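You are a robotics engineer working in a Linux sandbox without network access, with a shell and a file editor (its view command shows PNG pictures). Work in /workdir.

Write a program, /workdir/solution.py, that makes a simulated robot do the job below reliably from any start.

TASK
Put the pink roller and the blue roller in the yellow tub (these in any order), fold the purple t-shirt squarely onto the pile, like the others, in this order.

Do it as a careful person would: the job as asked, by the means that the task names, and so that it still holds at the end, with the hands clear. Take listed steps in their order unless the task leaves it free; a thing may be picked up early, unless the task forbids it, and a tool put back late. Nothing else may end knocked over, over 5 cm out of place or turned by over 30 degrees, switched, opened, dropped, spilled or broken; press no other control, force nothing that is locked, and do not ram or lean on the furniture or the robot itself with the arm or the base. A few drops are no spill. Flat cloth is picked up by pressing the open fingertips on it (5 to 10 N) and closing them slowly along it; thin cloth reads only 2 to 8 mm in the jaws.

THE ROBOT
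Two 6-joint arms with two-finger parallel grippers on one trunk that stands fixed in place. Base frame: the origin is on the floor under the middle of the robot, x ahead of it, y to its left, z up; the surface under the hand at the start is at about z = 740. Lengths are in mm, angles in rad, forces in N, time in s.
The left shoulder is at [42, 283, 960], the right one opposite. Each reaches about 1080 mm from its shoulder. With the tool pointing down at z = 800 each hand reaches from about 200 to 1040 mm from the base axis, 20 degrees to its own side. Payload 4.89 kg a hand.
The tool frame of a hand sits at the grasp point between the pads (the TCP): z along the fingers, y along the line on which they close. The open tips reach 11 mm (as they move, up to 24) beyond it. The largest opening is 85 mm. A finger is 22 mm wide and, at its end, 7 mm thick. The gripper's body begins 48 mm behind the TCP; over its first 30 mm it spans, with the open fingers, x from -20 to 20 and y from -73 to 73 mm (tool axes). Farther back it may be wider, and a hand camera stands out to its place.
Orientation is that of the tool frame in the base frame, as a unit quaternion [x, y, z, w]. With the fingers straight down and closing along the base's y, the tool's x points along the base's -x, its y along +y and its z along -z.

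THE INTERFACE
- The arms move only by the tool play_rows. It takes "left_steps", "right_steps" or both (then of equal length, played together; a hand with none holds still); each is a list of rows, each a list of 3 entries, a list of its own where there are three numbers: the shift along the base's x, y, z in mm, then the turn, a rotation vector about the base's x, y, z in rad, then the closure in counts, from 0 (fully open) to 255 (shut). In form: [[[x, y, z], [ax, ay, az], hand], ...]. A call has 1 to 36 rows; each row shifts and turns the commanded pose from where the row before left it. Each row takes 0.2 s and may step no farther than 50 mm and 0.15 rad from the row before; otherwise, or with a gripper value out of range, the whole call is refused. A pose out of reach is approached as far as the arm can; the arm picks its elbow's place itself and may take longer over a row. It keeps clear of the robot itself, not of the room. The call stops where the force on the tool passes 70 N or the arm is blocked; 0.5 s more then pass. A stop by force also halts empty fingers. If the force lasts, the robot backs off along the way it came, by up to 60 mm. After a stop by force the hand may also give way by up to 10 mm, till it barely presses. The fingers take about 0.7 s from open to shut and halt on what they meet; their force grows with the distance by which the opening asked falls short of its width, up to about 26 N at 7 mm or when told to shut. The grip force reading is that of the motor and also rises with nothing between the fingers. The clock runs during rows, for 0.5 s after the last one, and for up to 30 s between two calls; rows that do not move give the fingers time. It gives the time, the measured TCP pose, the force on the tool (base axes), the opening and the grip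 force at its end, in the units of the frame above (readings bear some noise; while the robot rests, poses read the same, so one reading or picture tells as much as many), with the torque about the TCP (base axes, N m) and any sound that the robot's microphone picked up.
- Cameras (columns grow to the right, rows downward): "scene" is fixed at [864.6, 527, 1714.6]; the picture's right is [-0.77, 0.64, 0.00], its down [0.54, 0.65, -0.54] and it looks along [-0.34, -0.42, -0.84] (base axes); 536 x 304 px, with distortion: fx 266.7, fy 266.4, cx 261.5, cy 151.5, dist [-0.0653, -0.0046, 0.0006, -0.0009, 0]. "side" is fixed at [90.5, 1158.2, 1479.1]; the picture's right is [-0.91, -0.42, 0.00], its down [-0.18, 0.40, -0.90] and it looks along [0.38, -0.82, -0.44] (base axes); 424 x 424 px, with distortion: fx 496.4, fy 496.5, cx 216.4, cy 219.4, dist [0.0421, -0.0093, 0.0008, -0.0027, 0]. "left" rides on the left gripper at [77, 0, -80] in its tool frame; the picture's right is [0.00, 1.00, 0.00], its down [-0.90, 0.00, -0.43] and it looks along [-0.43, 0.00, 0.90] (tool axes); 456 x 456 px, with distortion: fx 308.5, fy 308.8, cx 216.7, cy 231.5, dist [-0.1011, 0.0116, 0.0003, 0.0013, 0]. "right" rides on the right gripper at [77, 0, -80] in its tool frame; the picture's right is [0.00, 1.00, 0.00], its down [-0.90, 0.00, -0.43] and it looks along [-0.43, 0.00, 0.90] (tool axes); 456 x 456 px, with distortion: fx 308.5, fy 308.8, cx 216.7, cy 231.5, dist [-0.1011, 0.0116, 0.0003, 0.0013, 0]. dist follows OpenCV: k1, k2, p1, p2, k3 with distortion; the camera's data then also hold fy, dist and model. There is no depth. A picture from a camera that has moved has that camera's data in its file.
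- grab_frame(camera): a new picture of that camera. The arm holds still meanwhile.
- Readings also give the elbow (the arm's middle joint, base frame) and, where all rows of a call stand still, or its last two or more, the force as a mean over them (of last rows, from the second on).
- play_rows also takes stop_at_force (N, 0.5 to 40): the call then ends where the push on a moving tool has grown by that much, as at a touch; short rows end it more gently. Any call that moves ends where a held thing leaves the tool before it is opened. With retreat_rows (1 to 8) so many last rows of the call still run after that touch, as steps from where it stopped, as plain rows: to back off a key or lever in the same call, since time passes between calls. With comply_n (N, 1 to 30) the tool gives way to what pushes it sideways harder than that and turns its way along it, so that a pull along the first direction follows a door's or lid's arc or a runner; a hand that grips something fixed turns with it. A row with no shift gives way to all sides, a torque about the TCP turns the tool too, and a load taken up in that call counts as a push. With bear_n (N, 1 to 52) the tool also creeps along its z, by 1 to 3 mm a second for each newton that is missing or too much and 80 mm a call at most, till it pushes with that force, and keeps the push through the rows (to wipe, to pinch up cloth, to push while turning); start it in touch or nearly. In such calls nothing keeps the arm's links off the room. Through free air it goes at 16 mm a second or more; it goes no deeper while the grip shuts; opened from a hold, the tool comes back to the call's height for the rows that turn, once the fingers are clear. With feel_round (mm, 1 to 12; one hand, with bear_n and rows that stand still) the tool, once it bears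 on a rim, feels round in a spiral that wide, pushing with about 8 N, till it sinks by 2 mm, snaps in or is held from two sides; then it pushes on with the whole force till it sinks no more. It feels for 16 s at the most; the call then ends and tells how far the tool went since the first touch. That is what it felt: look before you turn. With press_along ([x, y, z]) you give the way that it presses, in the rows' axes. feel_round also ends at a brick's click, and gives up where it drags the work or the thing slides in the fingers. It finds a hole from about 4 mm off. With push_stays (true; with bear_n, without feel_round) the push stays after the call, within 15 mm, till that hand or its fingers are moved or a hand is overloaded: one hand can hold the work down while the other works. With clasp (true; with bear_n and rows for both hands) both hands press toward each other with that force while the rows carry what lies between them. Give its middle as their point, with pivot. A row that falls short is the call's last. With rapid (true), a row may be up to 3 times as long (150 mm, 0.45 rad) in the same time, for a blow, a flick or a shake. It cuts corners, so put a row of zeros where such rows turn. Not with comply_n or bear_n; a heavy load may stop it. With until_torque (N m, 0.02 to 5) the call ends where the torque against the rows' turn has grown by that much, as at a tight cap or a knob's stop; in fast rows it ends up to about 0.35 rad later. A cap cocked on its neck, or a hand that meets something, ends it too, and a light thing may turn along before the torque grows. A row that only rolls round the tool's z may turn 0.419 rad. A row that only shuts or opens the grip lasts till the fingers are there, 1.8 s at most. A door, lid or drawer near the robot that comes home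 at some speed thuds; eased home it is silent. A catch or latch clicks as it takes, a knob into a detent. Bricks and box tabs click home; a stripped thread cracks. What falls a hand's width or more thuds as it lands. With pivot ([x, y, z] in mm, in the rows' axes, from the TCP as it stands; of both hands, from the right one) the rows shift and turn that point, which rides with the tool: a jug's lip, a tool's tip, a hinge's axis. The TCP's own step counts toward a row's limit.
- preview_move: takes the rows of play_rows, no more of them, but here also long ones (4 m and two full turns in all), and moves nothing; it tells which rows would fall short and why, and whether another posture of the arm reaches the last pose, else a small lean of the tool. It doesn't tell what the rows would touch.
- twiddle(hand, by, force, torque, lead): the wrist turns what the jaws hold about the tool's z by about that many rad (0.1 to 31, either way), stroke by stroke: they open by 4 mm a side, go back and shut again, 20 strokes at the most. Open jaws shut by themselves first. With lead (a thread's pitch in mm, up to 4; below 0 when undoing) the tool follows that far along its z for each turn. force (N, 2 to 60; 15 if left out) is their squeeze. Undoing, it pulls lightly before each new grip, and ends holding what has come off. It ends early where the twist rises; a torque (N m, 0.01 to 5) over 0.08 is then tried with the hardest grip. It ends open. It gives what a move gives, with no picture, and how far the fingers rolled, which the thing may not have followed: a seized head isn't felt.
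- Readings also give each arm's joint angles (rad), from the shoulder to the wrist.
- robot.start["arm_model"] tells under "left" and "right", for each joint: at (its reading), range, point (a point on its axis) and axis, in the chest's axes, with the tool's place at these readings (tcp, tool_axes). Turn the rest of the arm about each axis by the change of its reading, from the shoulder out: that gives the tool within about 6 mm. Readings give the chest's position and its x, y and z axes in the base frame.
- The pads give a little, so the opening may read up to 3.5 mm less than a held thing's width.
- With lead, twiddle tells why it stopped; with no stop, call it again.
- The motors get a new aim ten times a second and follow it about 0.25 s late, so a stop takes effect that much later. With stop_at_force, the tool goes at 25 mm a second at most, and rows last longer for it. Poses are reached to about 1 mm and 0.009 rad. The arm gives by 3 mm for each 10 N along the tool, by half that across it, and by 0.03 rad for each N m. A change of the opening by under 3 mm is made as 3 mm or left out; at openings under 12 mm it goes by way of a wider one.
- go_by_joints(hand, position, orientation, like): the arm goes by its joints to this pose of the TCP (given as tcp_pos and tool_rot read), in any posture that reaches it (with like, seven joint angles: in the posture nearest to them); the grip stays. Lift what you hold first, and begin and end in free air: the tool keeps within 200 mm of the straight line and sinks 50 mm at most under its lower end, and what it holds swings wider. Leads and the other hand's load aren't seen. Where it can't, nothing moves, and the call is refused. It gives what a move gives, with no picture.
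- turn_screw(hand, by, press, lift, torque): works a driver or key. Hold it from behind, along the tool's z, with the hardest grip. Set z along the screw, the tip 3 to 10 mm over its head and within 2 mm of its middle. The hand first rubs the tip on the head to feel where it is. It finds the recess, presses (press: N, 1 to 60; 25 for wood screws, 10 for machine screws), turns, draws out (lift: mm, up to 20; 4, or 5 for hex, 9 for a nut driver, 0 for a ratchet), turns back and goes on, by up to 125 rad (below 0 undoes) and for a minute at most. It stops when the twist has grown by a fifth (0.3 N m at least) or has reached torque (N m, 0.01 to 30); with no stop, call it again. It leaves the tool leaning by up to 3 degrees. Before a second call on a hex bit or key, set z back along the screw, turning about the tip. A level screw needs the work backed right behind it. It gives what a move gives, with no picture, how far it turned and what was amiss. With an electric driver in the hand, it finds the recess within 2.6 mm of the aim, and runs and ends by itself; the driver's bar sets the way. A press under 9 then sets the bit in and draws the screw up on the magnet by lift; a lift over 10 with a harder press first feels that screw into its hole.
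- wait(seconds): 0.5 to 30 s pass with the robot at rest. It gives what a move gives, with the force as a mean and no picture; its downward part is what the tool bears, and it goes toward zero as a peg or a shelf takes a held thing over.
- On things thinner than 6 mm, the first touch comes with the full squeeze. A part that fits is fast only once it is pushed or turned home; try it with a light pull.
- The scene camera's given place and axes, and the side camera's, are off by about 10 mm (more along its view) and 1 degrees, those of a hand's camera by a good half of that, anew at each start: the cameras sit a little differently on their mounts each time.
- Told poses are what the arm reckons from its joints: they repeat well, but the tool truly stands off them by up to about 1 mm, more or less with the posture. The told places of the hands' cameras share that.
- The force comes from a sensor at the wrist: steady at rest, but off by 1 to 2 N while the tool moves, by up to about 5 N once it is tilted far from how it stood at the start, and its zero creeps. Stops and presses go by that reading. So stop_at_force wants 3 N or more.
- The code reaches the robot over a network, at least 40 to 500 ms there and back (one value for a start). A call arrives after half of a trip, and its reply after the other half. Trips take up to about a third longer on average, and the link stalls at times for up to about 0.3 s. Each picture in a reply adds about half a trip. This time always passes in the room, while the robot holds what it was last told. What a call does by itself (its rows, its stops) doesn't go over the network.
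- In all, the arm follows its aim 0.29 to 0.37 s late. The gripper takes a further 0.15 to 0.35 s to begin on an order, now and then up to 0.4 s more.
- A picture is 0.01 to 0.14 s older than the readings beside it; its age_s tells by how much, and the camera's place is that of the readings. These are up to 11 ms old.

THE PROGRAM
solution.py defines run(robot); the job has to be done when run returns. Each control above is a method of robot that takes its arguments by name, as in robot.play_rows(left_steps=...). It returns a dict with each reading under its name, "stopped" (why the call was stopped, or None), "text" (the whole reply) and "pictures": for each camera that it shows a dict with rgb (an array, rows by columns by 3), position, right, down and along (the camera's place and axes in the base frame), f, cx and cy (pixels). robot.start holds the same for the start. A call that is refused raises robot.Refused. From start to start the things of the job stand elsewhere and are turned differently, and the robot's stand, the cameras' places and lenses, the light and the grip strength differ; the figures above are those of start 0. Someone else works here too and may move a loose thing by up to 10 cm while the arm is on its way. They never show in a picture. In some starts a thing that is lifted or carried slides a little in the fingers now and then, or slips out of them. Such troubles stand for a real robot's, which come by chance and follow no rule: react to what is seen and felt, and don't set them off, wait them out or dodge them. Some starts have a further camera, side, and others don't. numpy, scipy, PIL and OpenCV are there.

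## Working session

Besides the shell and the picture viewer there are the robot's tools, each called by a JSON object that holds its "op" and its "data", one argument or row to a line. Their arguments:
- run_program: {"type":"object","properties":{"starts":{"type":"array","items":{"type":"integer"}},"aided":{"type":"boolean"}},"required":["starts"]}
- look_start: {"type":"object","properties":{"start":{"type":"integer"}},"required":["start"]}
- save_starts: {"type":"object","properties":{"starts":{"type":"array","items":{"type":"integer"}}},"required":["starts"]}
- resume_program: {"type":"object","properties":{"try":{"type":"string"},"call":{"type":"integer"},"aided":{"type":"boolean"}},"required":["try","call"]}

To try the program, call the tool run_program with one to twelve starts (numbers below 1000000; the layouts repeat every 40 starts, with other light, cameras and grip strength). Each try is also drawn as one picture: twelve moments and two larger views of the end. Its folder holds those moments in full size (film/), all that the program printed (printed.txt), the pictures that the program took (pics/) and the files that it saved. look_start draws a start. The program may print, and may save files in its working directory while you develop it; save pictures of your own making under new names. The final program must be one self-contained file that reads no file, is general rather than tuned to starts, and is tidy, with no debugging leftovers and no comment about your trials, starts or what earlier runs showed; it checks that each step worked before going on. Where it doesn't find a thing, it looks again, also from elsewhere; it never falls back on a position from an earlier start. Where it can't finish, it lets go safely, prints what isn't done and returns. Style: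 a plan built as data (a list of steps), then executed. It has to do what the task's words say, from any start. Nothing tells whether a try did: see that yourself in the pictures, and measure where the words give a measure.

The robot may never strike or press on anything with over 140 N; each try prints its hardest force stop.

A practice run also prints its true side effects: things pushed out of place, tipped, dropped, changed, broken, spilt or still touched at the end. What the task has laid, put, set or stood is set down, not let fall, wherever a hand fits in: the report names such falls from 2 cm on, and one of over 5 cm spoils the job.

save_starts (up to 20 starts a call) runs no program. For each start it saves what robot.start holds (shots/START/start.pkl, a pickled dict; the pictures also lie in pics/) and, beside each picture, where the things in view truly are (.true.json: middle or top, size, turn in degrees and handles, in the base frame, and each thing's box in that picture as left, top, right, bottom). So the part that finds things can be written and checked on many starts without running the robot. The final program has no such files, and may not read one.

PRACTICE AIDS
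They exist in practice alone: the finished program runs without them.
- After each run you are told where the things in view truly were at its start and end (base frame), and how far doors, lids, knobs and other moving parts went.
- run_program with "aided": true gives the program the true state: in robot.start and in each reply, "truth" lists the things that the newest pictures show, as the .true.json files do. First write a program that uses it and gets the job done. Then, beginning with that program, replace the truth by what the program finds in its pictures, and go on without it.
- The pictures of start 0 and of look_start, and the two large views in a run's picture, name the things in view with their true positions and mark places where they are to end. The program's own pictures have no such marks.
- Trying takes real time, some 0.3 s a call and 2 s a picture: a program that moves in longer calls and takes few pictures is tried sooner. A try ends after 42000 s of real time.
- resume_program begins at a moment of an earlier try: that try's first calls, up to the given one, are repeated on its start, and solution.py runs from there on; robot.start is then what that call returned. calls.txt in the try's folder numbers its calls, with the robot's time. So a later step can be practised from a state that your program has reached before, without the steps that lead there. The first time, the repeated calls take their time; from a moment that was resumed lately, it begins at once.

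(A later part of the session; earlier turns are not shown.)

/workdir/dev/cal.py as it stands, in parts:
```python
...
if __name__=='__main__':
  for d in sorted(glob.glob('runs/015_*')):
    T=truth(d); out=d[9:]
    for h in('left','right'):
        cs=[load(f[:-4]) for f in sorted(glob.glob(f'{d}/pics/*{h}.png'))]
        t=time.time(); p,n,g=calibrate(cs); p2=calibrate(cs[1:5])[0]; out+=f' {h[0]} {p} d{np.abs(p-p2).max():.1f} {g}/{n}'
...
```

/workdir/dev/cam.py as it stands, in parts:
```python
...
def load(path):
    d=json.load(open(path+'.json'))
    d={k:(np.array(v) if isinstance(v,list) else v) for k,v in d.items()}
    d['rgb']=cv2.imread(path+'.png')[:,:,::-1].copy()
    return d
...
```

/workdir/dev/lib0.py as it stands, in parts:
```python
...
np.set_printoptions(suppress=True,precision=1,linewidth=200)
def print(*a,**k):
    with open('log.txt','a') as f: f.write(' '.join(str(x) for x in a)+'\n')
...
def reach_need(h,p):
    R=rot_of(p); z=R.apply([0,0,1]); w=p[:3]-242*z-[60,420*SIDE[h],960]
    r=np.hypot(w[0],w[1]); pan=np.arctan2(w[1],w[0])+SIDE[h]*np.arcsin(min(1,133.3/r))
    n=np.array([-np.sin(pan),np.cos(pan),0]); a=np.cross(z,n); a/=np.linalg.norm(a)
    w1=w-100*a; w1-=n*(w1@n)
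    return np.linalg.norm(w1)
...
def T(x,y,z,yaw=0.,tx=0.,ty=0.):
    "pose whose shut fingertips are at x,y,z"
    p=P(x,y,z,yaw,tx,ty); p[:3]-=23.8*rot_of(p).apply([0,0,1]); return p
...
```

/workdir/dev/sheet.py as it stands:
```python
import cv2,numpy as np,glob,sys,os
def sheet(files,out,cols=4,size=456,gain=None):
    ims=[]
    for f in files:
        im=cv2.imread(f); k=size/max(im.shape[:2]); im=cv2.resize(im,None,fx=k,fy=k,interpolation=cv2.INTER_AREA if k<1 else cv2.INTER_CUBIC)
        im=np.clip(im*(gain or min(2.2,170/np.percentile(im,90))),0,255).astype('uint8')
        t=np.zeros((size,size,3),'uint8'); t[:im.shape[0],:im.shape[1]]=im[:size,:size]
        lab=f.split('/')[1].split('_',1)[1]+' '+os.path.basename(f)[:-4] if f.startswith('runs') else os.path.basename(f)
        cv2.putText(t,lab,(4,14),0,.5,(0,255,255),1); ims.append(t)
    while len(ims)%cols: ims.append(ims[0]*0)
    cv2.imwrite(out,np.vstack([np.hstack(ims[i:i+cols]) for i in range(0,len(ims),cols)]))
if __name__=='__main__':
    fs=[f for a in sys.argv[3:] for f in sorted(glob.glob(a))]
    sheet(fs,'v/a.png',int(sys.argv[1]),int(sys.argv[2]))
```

View /workdir/v/a.png

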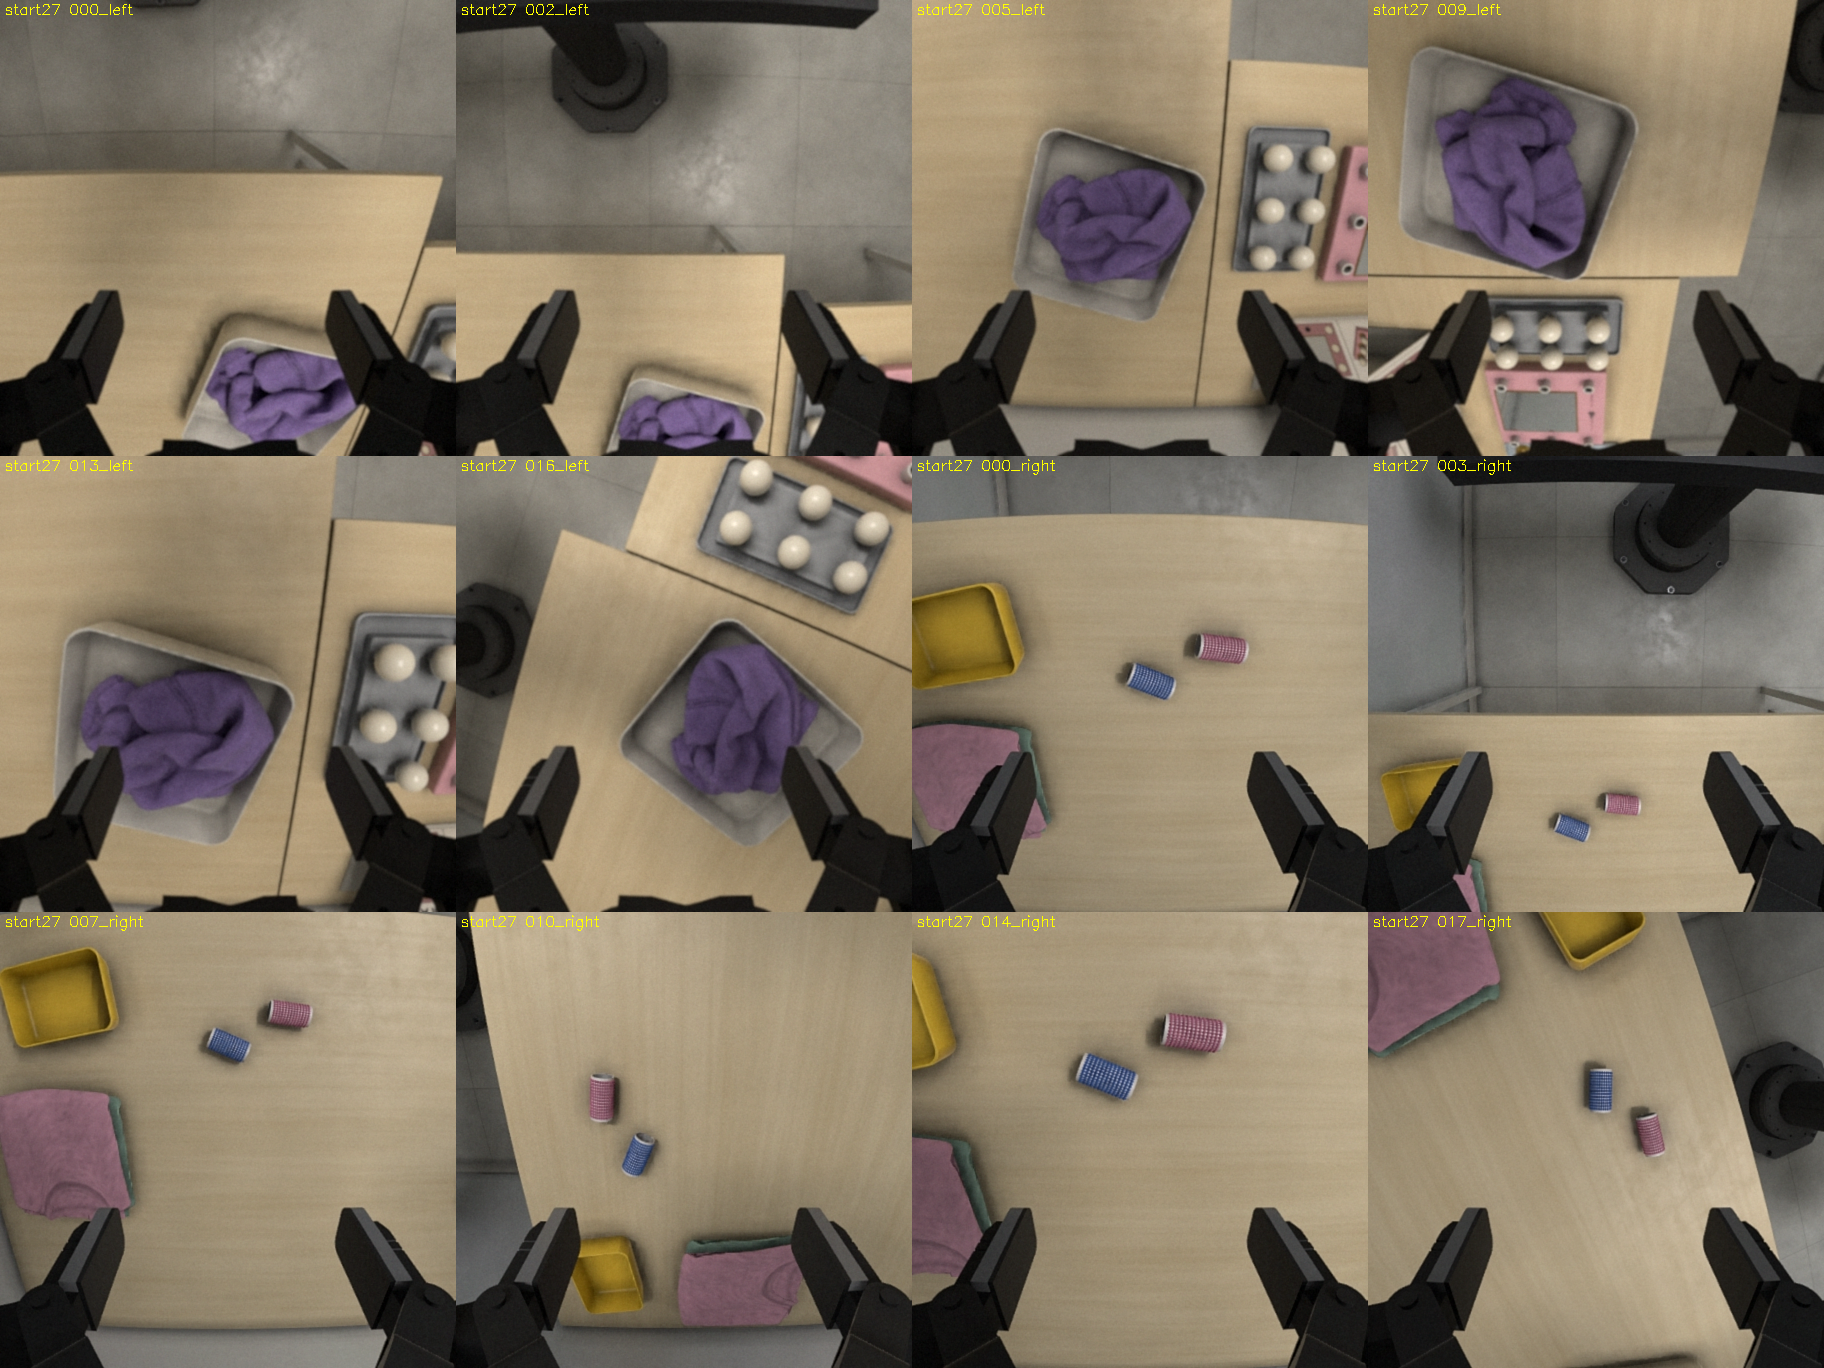

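View /workdir/start0/pics/000_side.png

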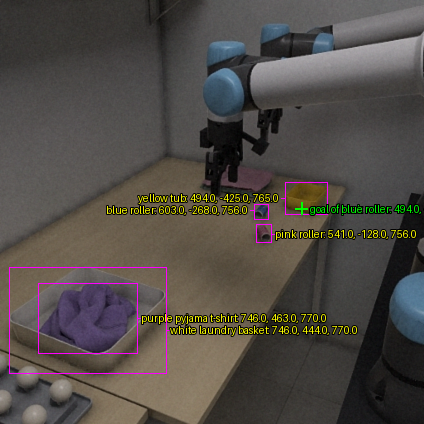

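```bash
cd /workdir; for s in 0 3 9 17; do ls runs/007_start$s/pics | tail -4 | tr '\n' ' '; echo; done; python3 - <<'E'
import glob,sys
sys.path.insert(0,'dev')
from sheet import sheet
fs=[]
for s in (0,3,9,17):
    fs+= [sorted(glob.glob(f'runs/007_start{s}/pics/*left.png'))[-1]]
for s in (0,3,9,17):
    fs+= [sorted(glob.glob(f'runs/007_start{s}/pics/*side.png') or glob.glob(f'runs/007_start{s}/pics/*scene.png'))[-1]]
sheet(fs,'v/a.png',4,440)
E
cat dev/tab.py | head -30
```

```text
042_left.json 042_left.png 043_right.json 043_right.png 
043_left.json 043_left.png 044_right.json 044_right.png 
043_left.json 043_left.png 044_right.json 044_right.png 
043_left.json 043_left.png 044_right.json 044_right.png 
import json,glob,numpy as np,collections
rows=[];names=collections.Counter()
for s in range(40):
    T={}
    for f in glob.glob(f'shots/{s}/pics/*.true.json'):
        for t in json.load(open(f))['things']: T.setdefault(t['name'],t)
    names.update(list(T))
    b=T.get('white laundry basket',{}); tub=T.get('yellow tub') or T.get('roller tub') or {}
    pile=[t for n,t in T.items() if ('pink' in n or 'green' in n) and 'roller' not in n]
    p=pile[0].get('centre') if pile else None
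    rows.append((s,p,b.get('centre'),b.get('yaw'),(tub.get('centre') or tub.get('top')),tub.get('yaw'),len(glob.glob(f'shots/{s}/pics/*side.png'))))
for r in rows: print(r)
print(names)
```

View /workdir/v/a.png

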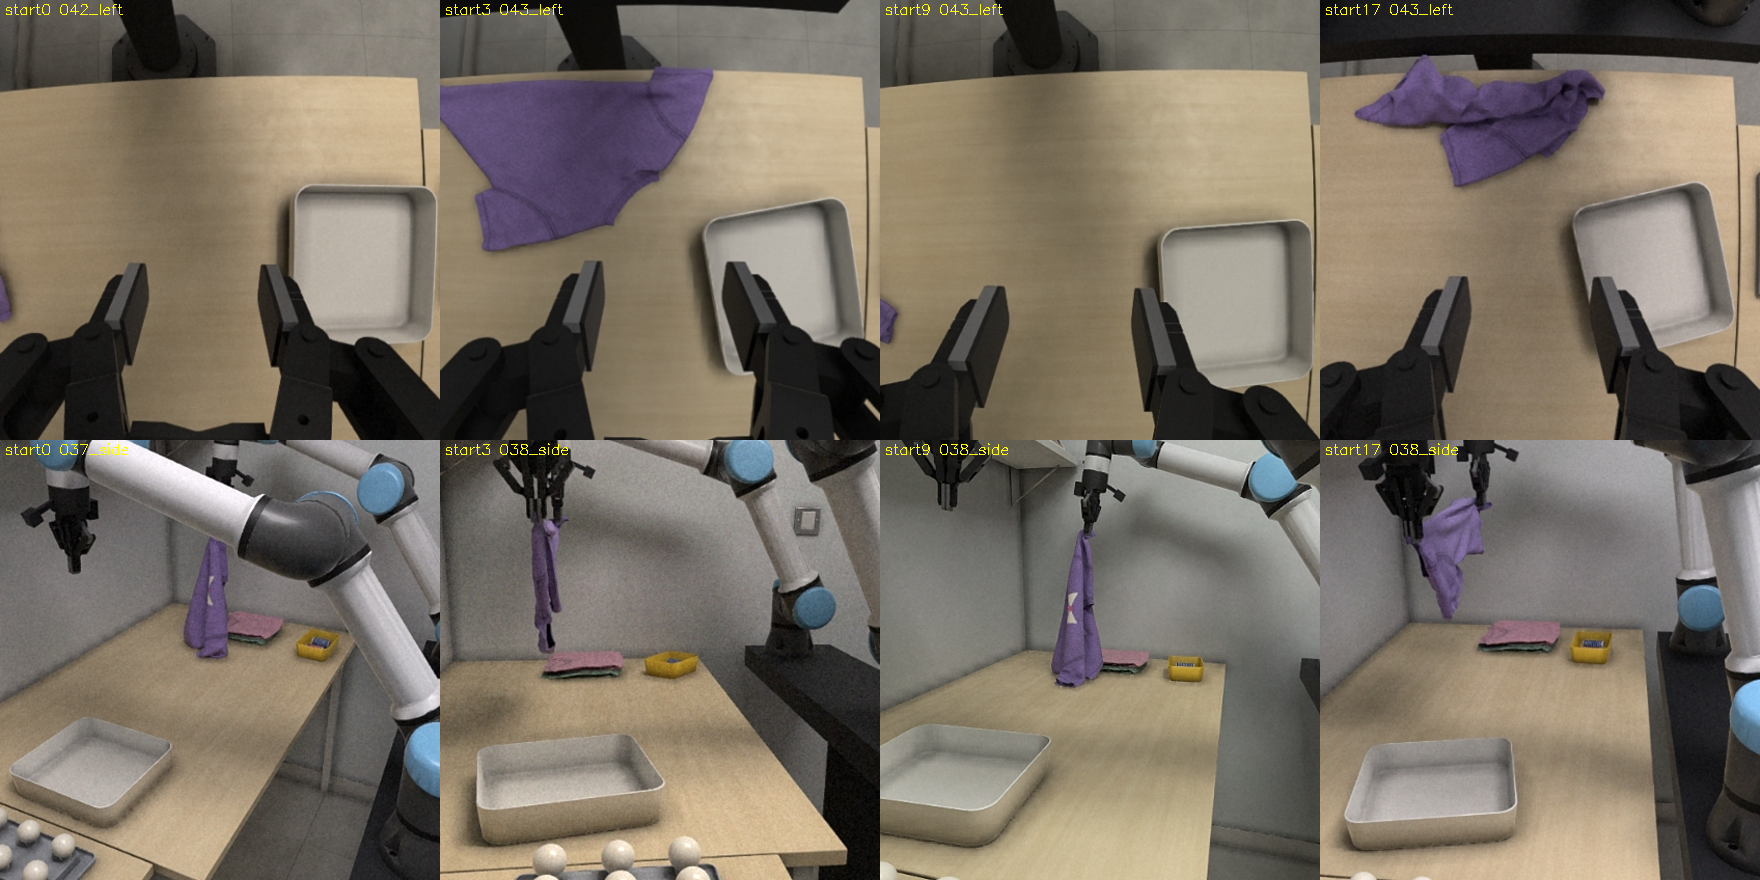

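```bash
cd /workdir; python3 dev/tab.py | python3 -c "
import sys
for l in sys.stdin:
    if l.startswith('('): print(l.replace('.0','').replace(' ','').strip(),end='  ')
"; echo; cat > /tmp/r.py <<'E'
import sys; sys.path.insert(0,'dev')
exec(open('dev/lib0.py').read().replace("def print(","def _p("))
for y in (-280,-150,0,100,200,300):
    o=[]
    for t in (0,.3,.5,.7,.9):
        xs=np.arange(600,1300,5)
        ok=[x for x in xs if reach_need('left',T(x,y,742,0,t,0))<805]
        o.append(max(ok) if ok else 0)
    print(y,o)
E
python3 /tmp/r.py; python3 - <<'E'
import pickle
d=pickle.load(open('/workdir/shots/3/start.pkl','rb'))
print(d.keys()); import numpy as np
for k,v in d['arm_model']['left'].items(): print(k,v)
print({k:(v if k!='rgb' else v.shape) for k,v in d['pictures']['left'].items()})
E
cat runs/014_start3/printed.txt | tail -20
```

```text
(0,None,[746,444,770],-2,[494,-425,765],-94,1)  (1,None,None,None,[548,-436,765],-114,1)  (2,[778,-481,771],None,None,[536,-416,765],-91,1)  (3,[678,-481,771],[691,404,770],10,[417,-435,765],-129,1)  (4,[578,-581,771],[593,317,770],-4,[369,-515,765],-88,1)  (5,None,[847,415,770],-8,[612,-398,765],-108,1)  (6,[778,-481,771],[761,410,770],4,[535,-402,765],-107,1)  (7,None,[906,414,770],1,[667,-381,765],-89,1)  (8,[678,-581,771],[687,299,770],-9,[433,-483,765],-94,1)  (9,[778,-481,771],[807,421,770],2,[523,-425,765],-82,1)  (10,None,None,None,[679,-394,765],-116,1)  (11,[628,-531,771],[693,367,770],8,[347,-419,765],-88,1)  (12,[728,-531,771],[753,352,770],-20,[462,-394,765],-106,1)  (13,[778,-481,771],[763,409,770],-11,[530,-423,765],-116,1)  (14,[678,-581,771],[740,329,770],7,[435,-451,765],-123,1)  (15,[778,-581,771],[755,307,770],10,[539,-451,765],-103,1)  (16,None,[863,438,770],0,[618,-427,765],-117,1)  (17,[578,-581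,771],[578,298,770],13,[353,-483,765],-94,1)  (18,[578,-581,771],[597,322,770],-5,[329,-555,765],-100,1)  (19,None,[925,366,770],2,[686,-475,765],-62,1)  (20,None,[678,298,770],-17,[449,-468,765],-109,1)  (21,[628,-431,771],[619,451,770],24,[376,-348,744],-81,1)  (22,None,None,None,[616,-450,765],-107,1)  (23,None,[857,469,770],-6,[562,-352,765],-70,1)  (24,[778,-481,771],[794,427,770],4,[518,-446,765],-120,1)  (25,None,None,None,[623,-406,765],-90,1)  (26,None,None,None,[705,-420,765],-88,1)  (27,None,None,None,[682,-600,765],-81,1)  (28,None,[815,461,770],2,[559,-332,765],-95,1)  (29,[678,-481,771],[695,408,770],-11,[427,-453,765],-109,1)  (30,[678,-581,771],[709,340,770],-2,[429,-439,765],-94,1)  (31,[878,-580,771],[886,314,770],16,[601,-536,765],-68,1)  (32,None,None,None,[616,-427,765],-102,1)  (33,None,[894,421,770],-5,[612,-409,765],-80,1)  (34,[678,-681,771],[718,241,770],2,[407,-627,765],-102,1)  (35,[678,-481,771],[701,414,770],8,[391,-427,765],-102,1)  (36,[578,-481,771],[607,403,770],12,[349,-368,744],-110,1)  (37,[828,-431,771],[781,488,770],-1,[589,-359,765],-76,1)  (38,None,None,None,[640,-407,765],-109,1)  (39,None,None,None,[692,-434,765],-104,1)  
-280 [np.int64(645), np.int64(720), np.int64(760), np.int64(790), np.int64(800)]
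-150 [np.int64(770), np.int64(845), np.int64(890), np.int64(915), np.int64(930)]
0 [np.int64(870), np.int64(945), np.int64(985), np.int64(1015), np.int64(1025)]
100 [np.int64(915), np.int64(990), np.int64(1030), np.int64(1060), np.int64(1070)]
200 [np.int64(945), np.int64(1020), np.int64(1060), np.int64(1090), np.int64(1105)]
300 [np.int64(965), np.int64(1040), np.int64(1080), np.int64(1110), np.int64(1125)]
dict_keys(['stopped', 'text', 't', 'left_tcp_pos', 'left_tool_rot', 'left_ft_force', 'left_wrist_torque', 'left_opening', 'left_gripper_force', 'left_joint angles', 'left_elbow', 'right_tcp_pos', 'right_tool_rot', 'right_ft_force', 'right_wrist_torque', 'right_opening', 'right_gripper_force', 'right_joint angles', 'right_elbow', 'chest position', 'chest axes', 'pictures', 'arm_model'])
at [-0.10716, 0.20351, 0.0, 1.51599, 1.71985, 1.57027, -0.10716]
range [[-2.96706, 2.96706], [-1.65806, 1.95477], [0.0, 0.0], [0.03491, 2.86234], [-1.15192, 4.76475], [-2.96706, 2.96706], [-3.05433, 3.05433]]
point [[60.0, 420.0, 0.0], [74.8, 282.8, 0.0], [74.8, 282.8, 0.0], [146.2, 422.2, 416.2], [531.6, 463.7, 358.1], [545.2, 337.4, 358.1], [644.7, 348.1, 258.2]]
axis [[0.0, 0.0, -1.0], [-0.107, 0.9943, 0.0], [0.0, 0.0, 0.0], [-0.107, 0.9943, 0.0], [0.107, -0.9943, 0.0], [0.9943, 0.107, 0.0004], [-0.0004, 0.0005, 1.0]]
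slides [False, False, False, False, False, False, False]
tcp [644.7, 348.0, 116.1]
tool_axes [[-1.0, -0.0001, -0.0004], [-0.0001, 1.0, -0.0005], [0.0004, -0.0005, -1.0]]
{'position': array([ 568.4,  348. , 1155.4]), 'right': array([ 7.e-04,  1.e+00, -9.e-04]), 'down': array([ 9.025e-01, -2.000e-04,  4.307e-01]), 'along': array([ 0.4307, -0.0011, -0.9025]), 'f': 308.5, 'cx': 216.7, 'cy': 231.5, 'fy': 308.8, 'dist': array([-0.1011,  0.0116,  0.0003,  0.0013,  0.    ]), 'model': 'radial', 'age_s': 0.032, 'rgb': (456, 456, 3)}
```

```bash
cd /workdir; grep -h "^    \[" runs/*/log.txt | cut -c1-330 | sort | uniq -c | sort -rn | head -12; cat > /tmp/s.py <<'E'
import sys; sys.path.insert(0,'dev')
from cal import *
def uvL(c):
    L=np.log(cv2.GaussianBlur(c['rgb'].astype('f4'),(0,0),1.0)+2)
    uv=np.dstack([L[...,0]-L[...,1],L[...,2]-L[...,1]]); w=L[...,0]-L[...,2]
    m=(w>.17)&(w<.65)&(L[...,1]>3.8)&(uv[...,1]<-.05)
    return uv-np.median(uv[m],0),L.max(2)-np.median(L.max(2)[m])
H=np.zeros((400,300))
fs=[sorted(glob.glob(f'{d}/pics/*{h}.png'))[k] for d in glob.glob('runs/015_*') for h in('left','right') for k in (2,4)]+sorted(glob.glob('runs/010_start3/pics/*left.png'))
for f in fs:
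    uv,L=uvL(load(f[:-4])); m=L>-1.1
    h=np.histogram2d(uv[m][:,1],uv[m][:,0],bins=(400,300),range=((-1.1,.9),(-.75,.75)))[0]; H=np.maximum(H,h)
im=cv2.applyColorMap(np.uint8(np.clip(np.log(H+1)*50,0,255)),cv2.COLORMAP_INFERNO); im=cv2.resize(im,None,fx=2,fy=2)
for v in np.arange(-1,.9,.2): cv2.putText(im,'%.1f'%v,(0,int((v+1.1)*400)+4),0,.4,(255,255,255))
for u in np.arange(-.6,.7,.2): cv2.putText(im,'%.1f'%u,(int((u+.75)*400)-12,12),0,.4,(255,255,255))
for v in np.arange(-1,.9,.2):
  for u in np.arange(-.6,.7,.2): cv2.circle(im,(int((u+.75)*400),int((v+1.1)*400)),1,(0,255,0),-1)
f=sorted(glob.glob('runs/010_start3/pics/*left.png')); print(f)
c=load(f[0][:-4]); p=cv2.resize(c['rgb'][...,::-1],(800,800))
cv2.imwrite('v/a.png',np.hstack([im,p]))
E
python3 /tmp/s.py
```

```text
      5     ['stops so far: 1']
      1     ['right hand out of reach, approached as far as the arm can: row 9 (row 9: the arm would meet the other arm; short by 13.0 mm and 0.017 rad)']
      1     ['right hand out of reach, approached as far as the arm can: row 2 (row 2: the arm would meet the other arm; short by 11.0 mm and 0.017 rad)', 'stops so far: 1']
      1     ['left hand out of reach, approached as far as the arm can: row 3 (row 3: joint 3 at its end (1 is at the shoulder); short by 19.0 mm and 0.07 rad)']
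      1     ['left hand out of reach, approached as far as the arm can: row 2 (row 2: joint 3 at its end (1 is at the shoulder); short by 39.0 mm and 0.0 rad)', 'right hand out of reach, approached as far as the arm can: row 2 (row 2: joint 3 at its end (1 is at the shoulder); short by 32.0 mm and 0.0 rad)', 'stops so far: 1']
      1     ['left hand out of reach, approached as far as the arm can: row 2 (row 2: joint 3 at its end (1 is at the shoulder); short by 17.0 mm and 0.0 rad)', 'right hand out of reach, approached as far as the arm can: row 2 (row 2: joint 3 at its end (1 is at the shoulder); short by 17.0 mm and 0.0 rad)', 'stops so far: 1']
['runs/010_start3/pics/059_left.png', 'runs/010_start3/pics/061_left.png', 'runs/010_start3/pics/070_left.png', 'runs/010_start3/pics/084_left.png', 'runs/010_start3/pics/094_left.png', 'runs/010_start3/pics/101_left.png']
```

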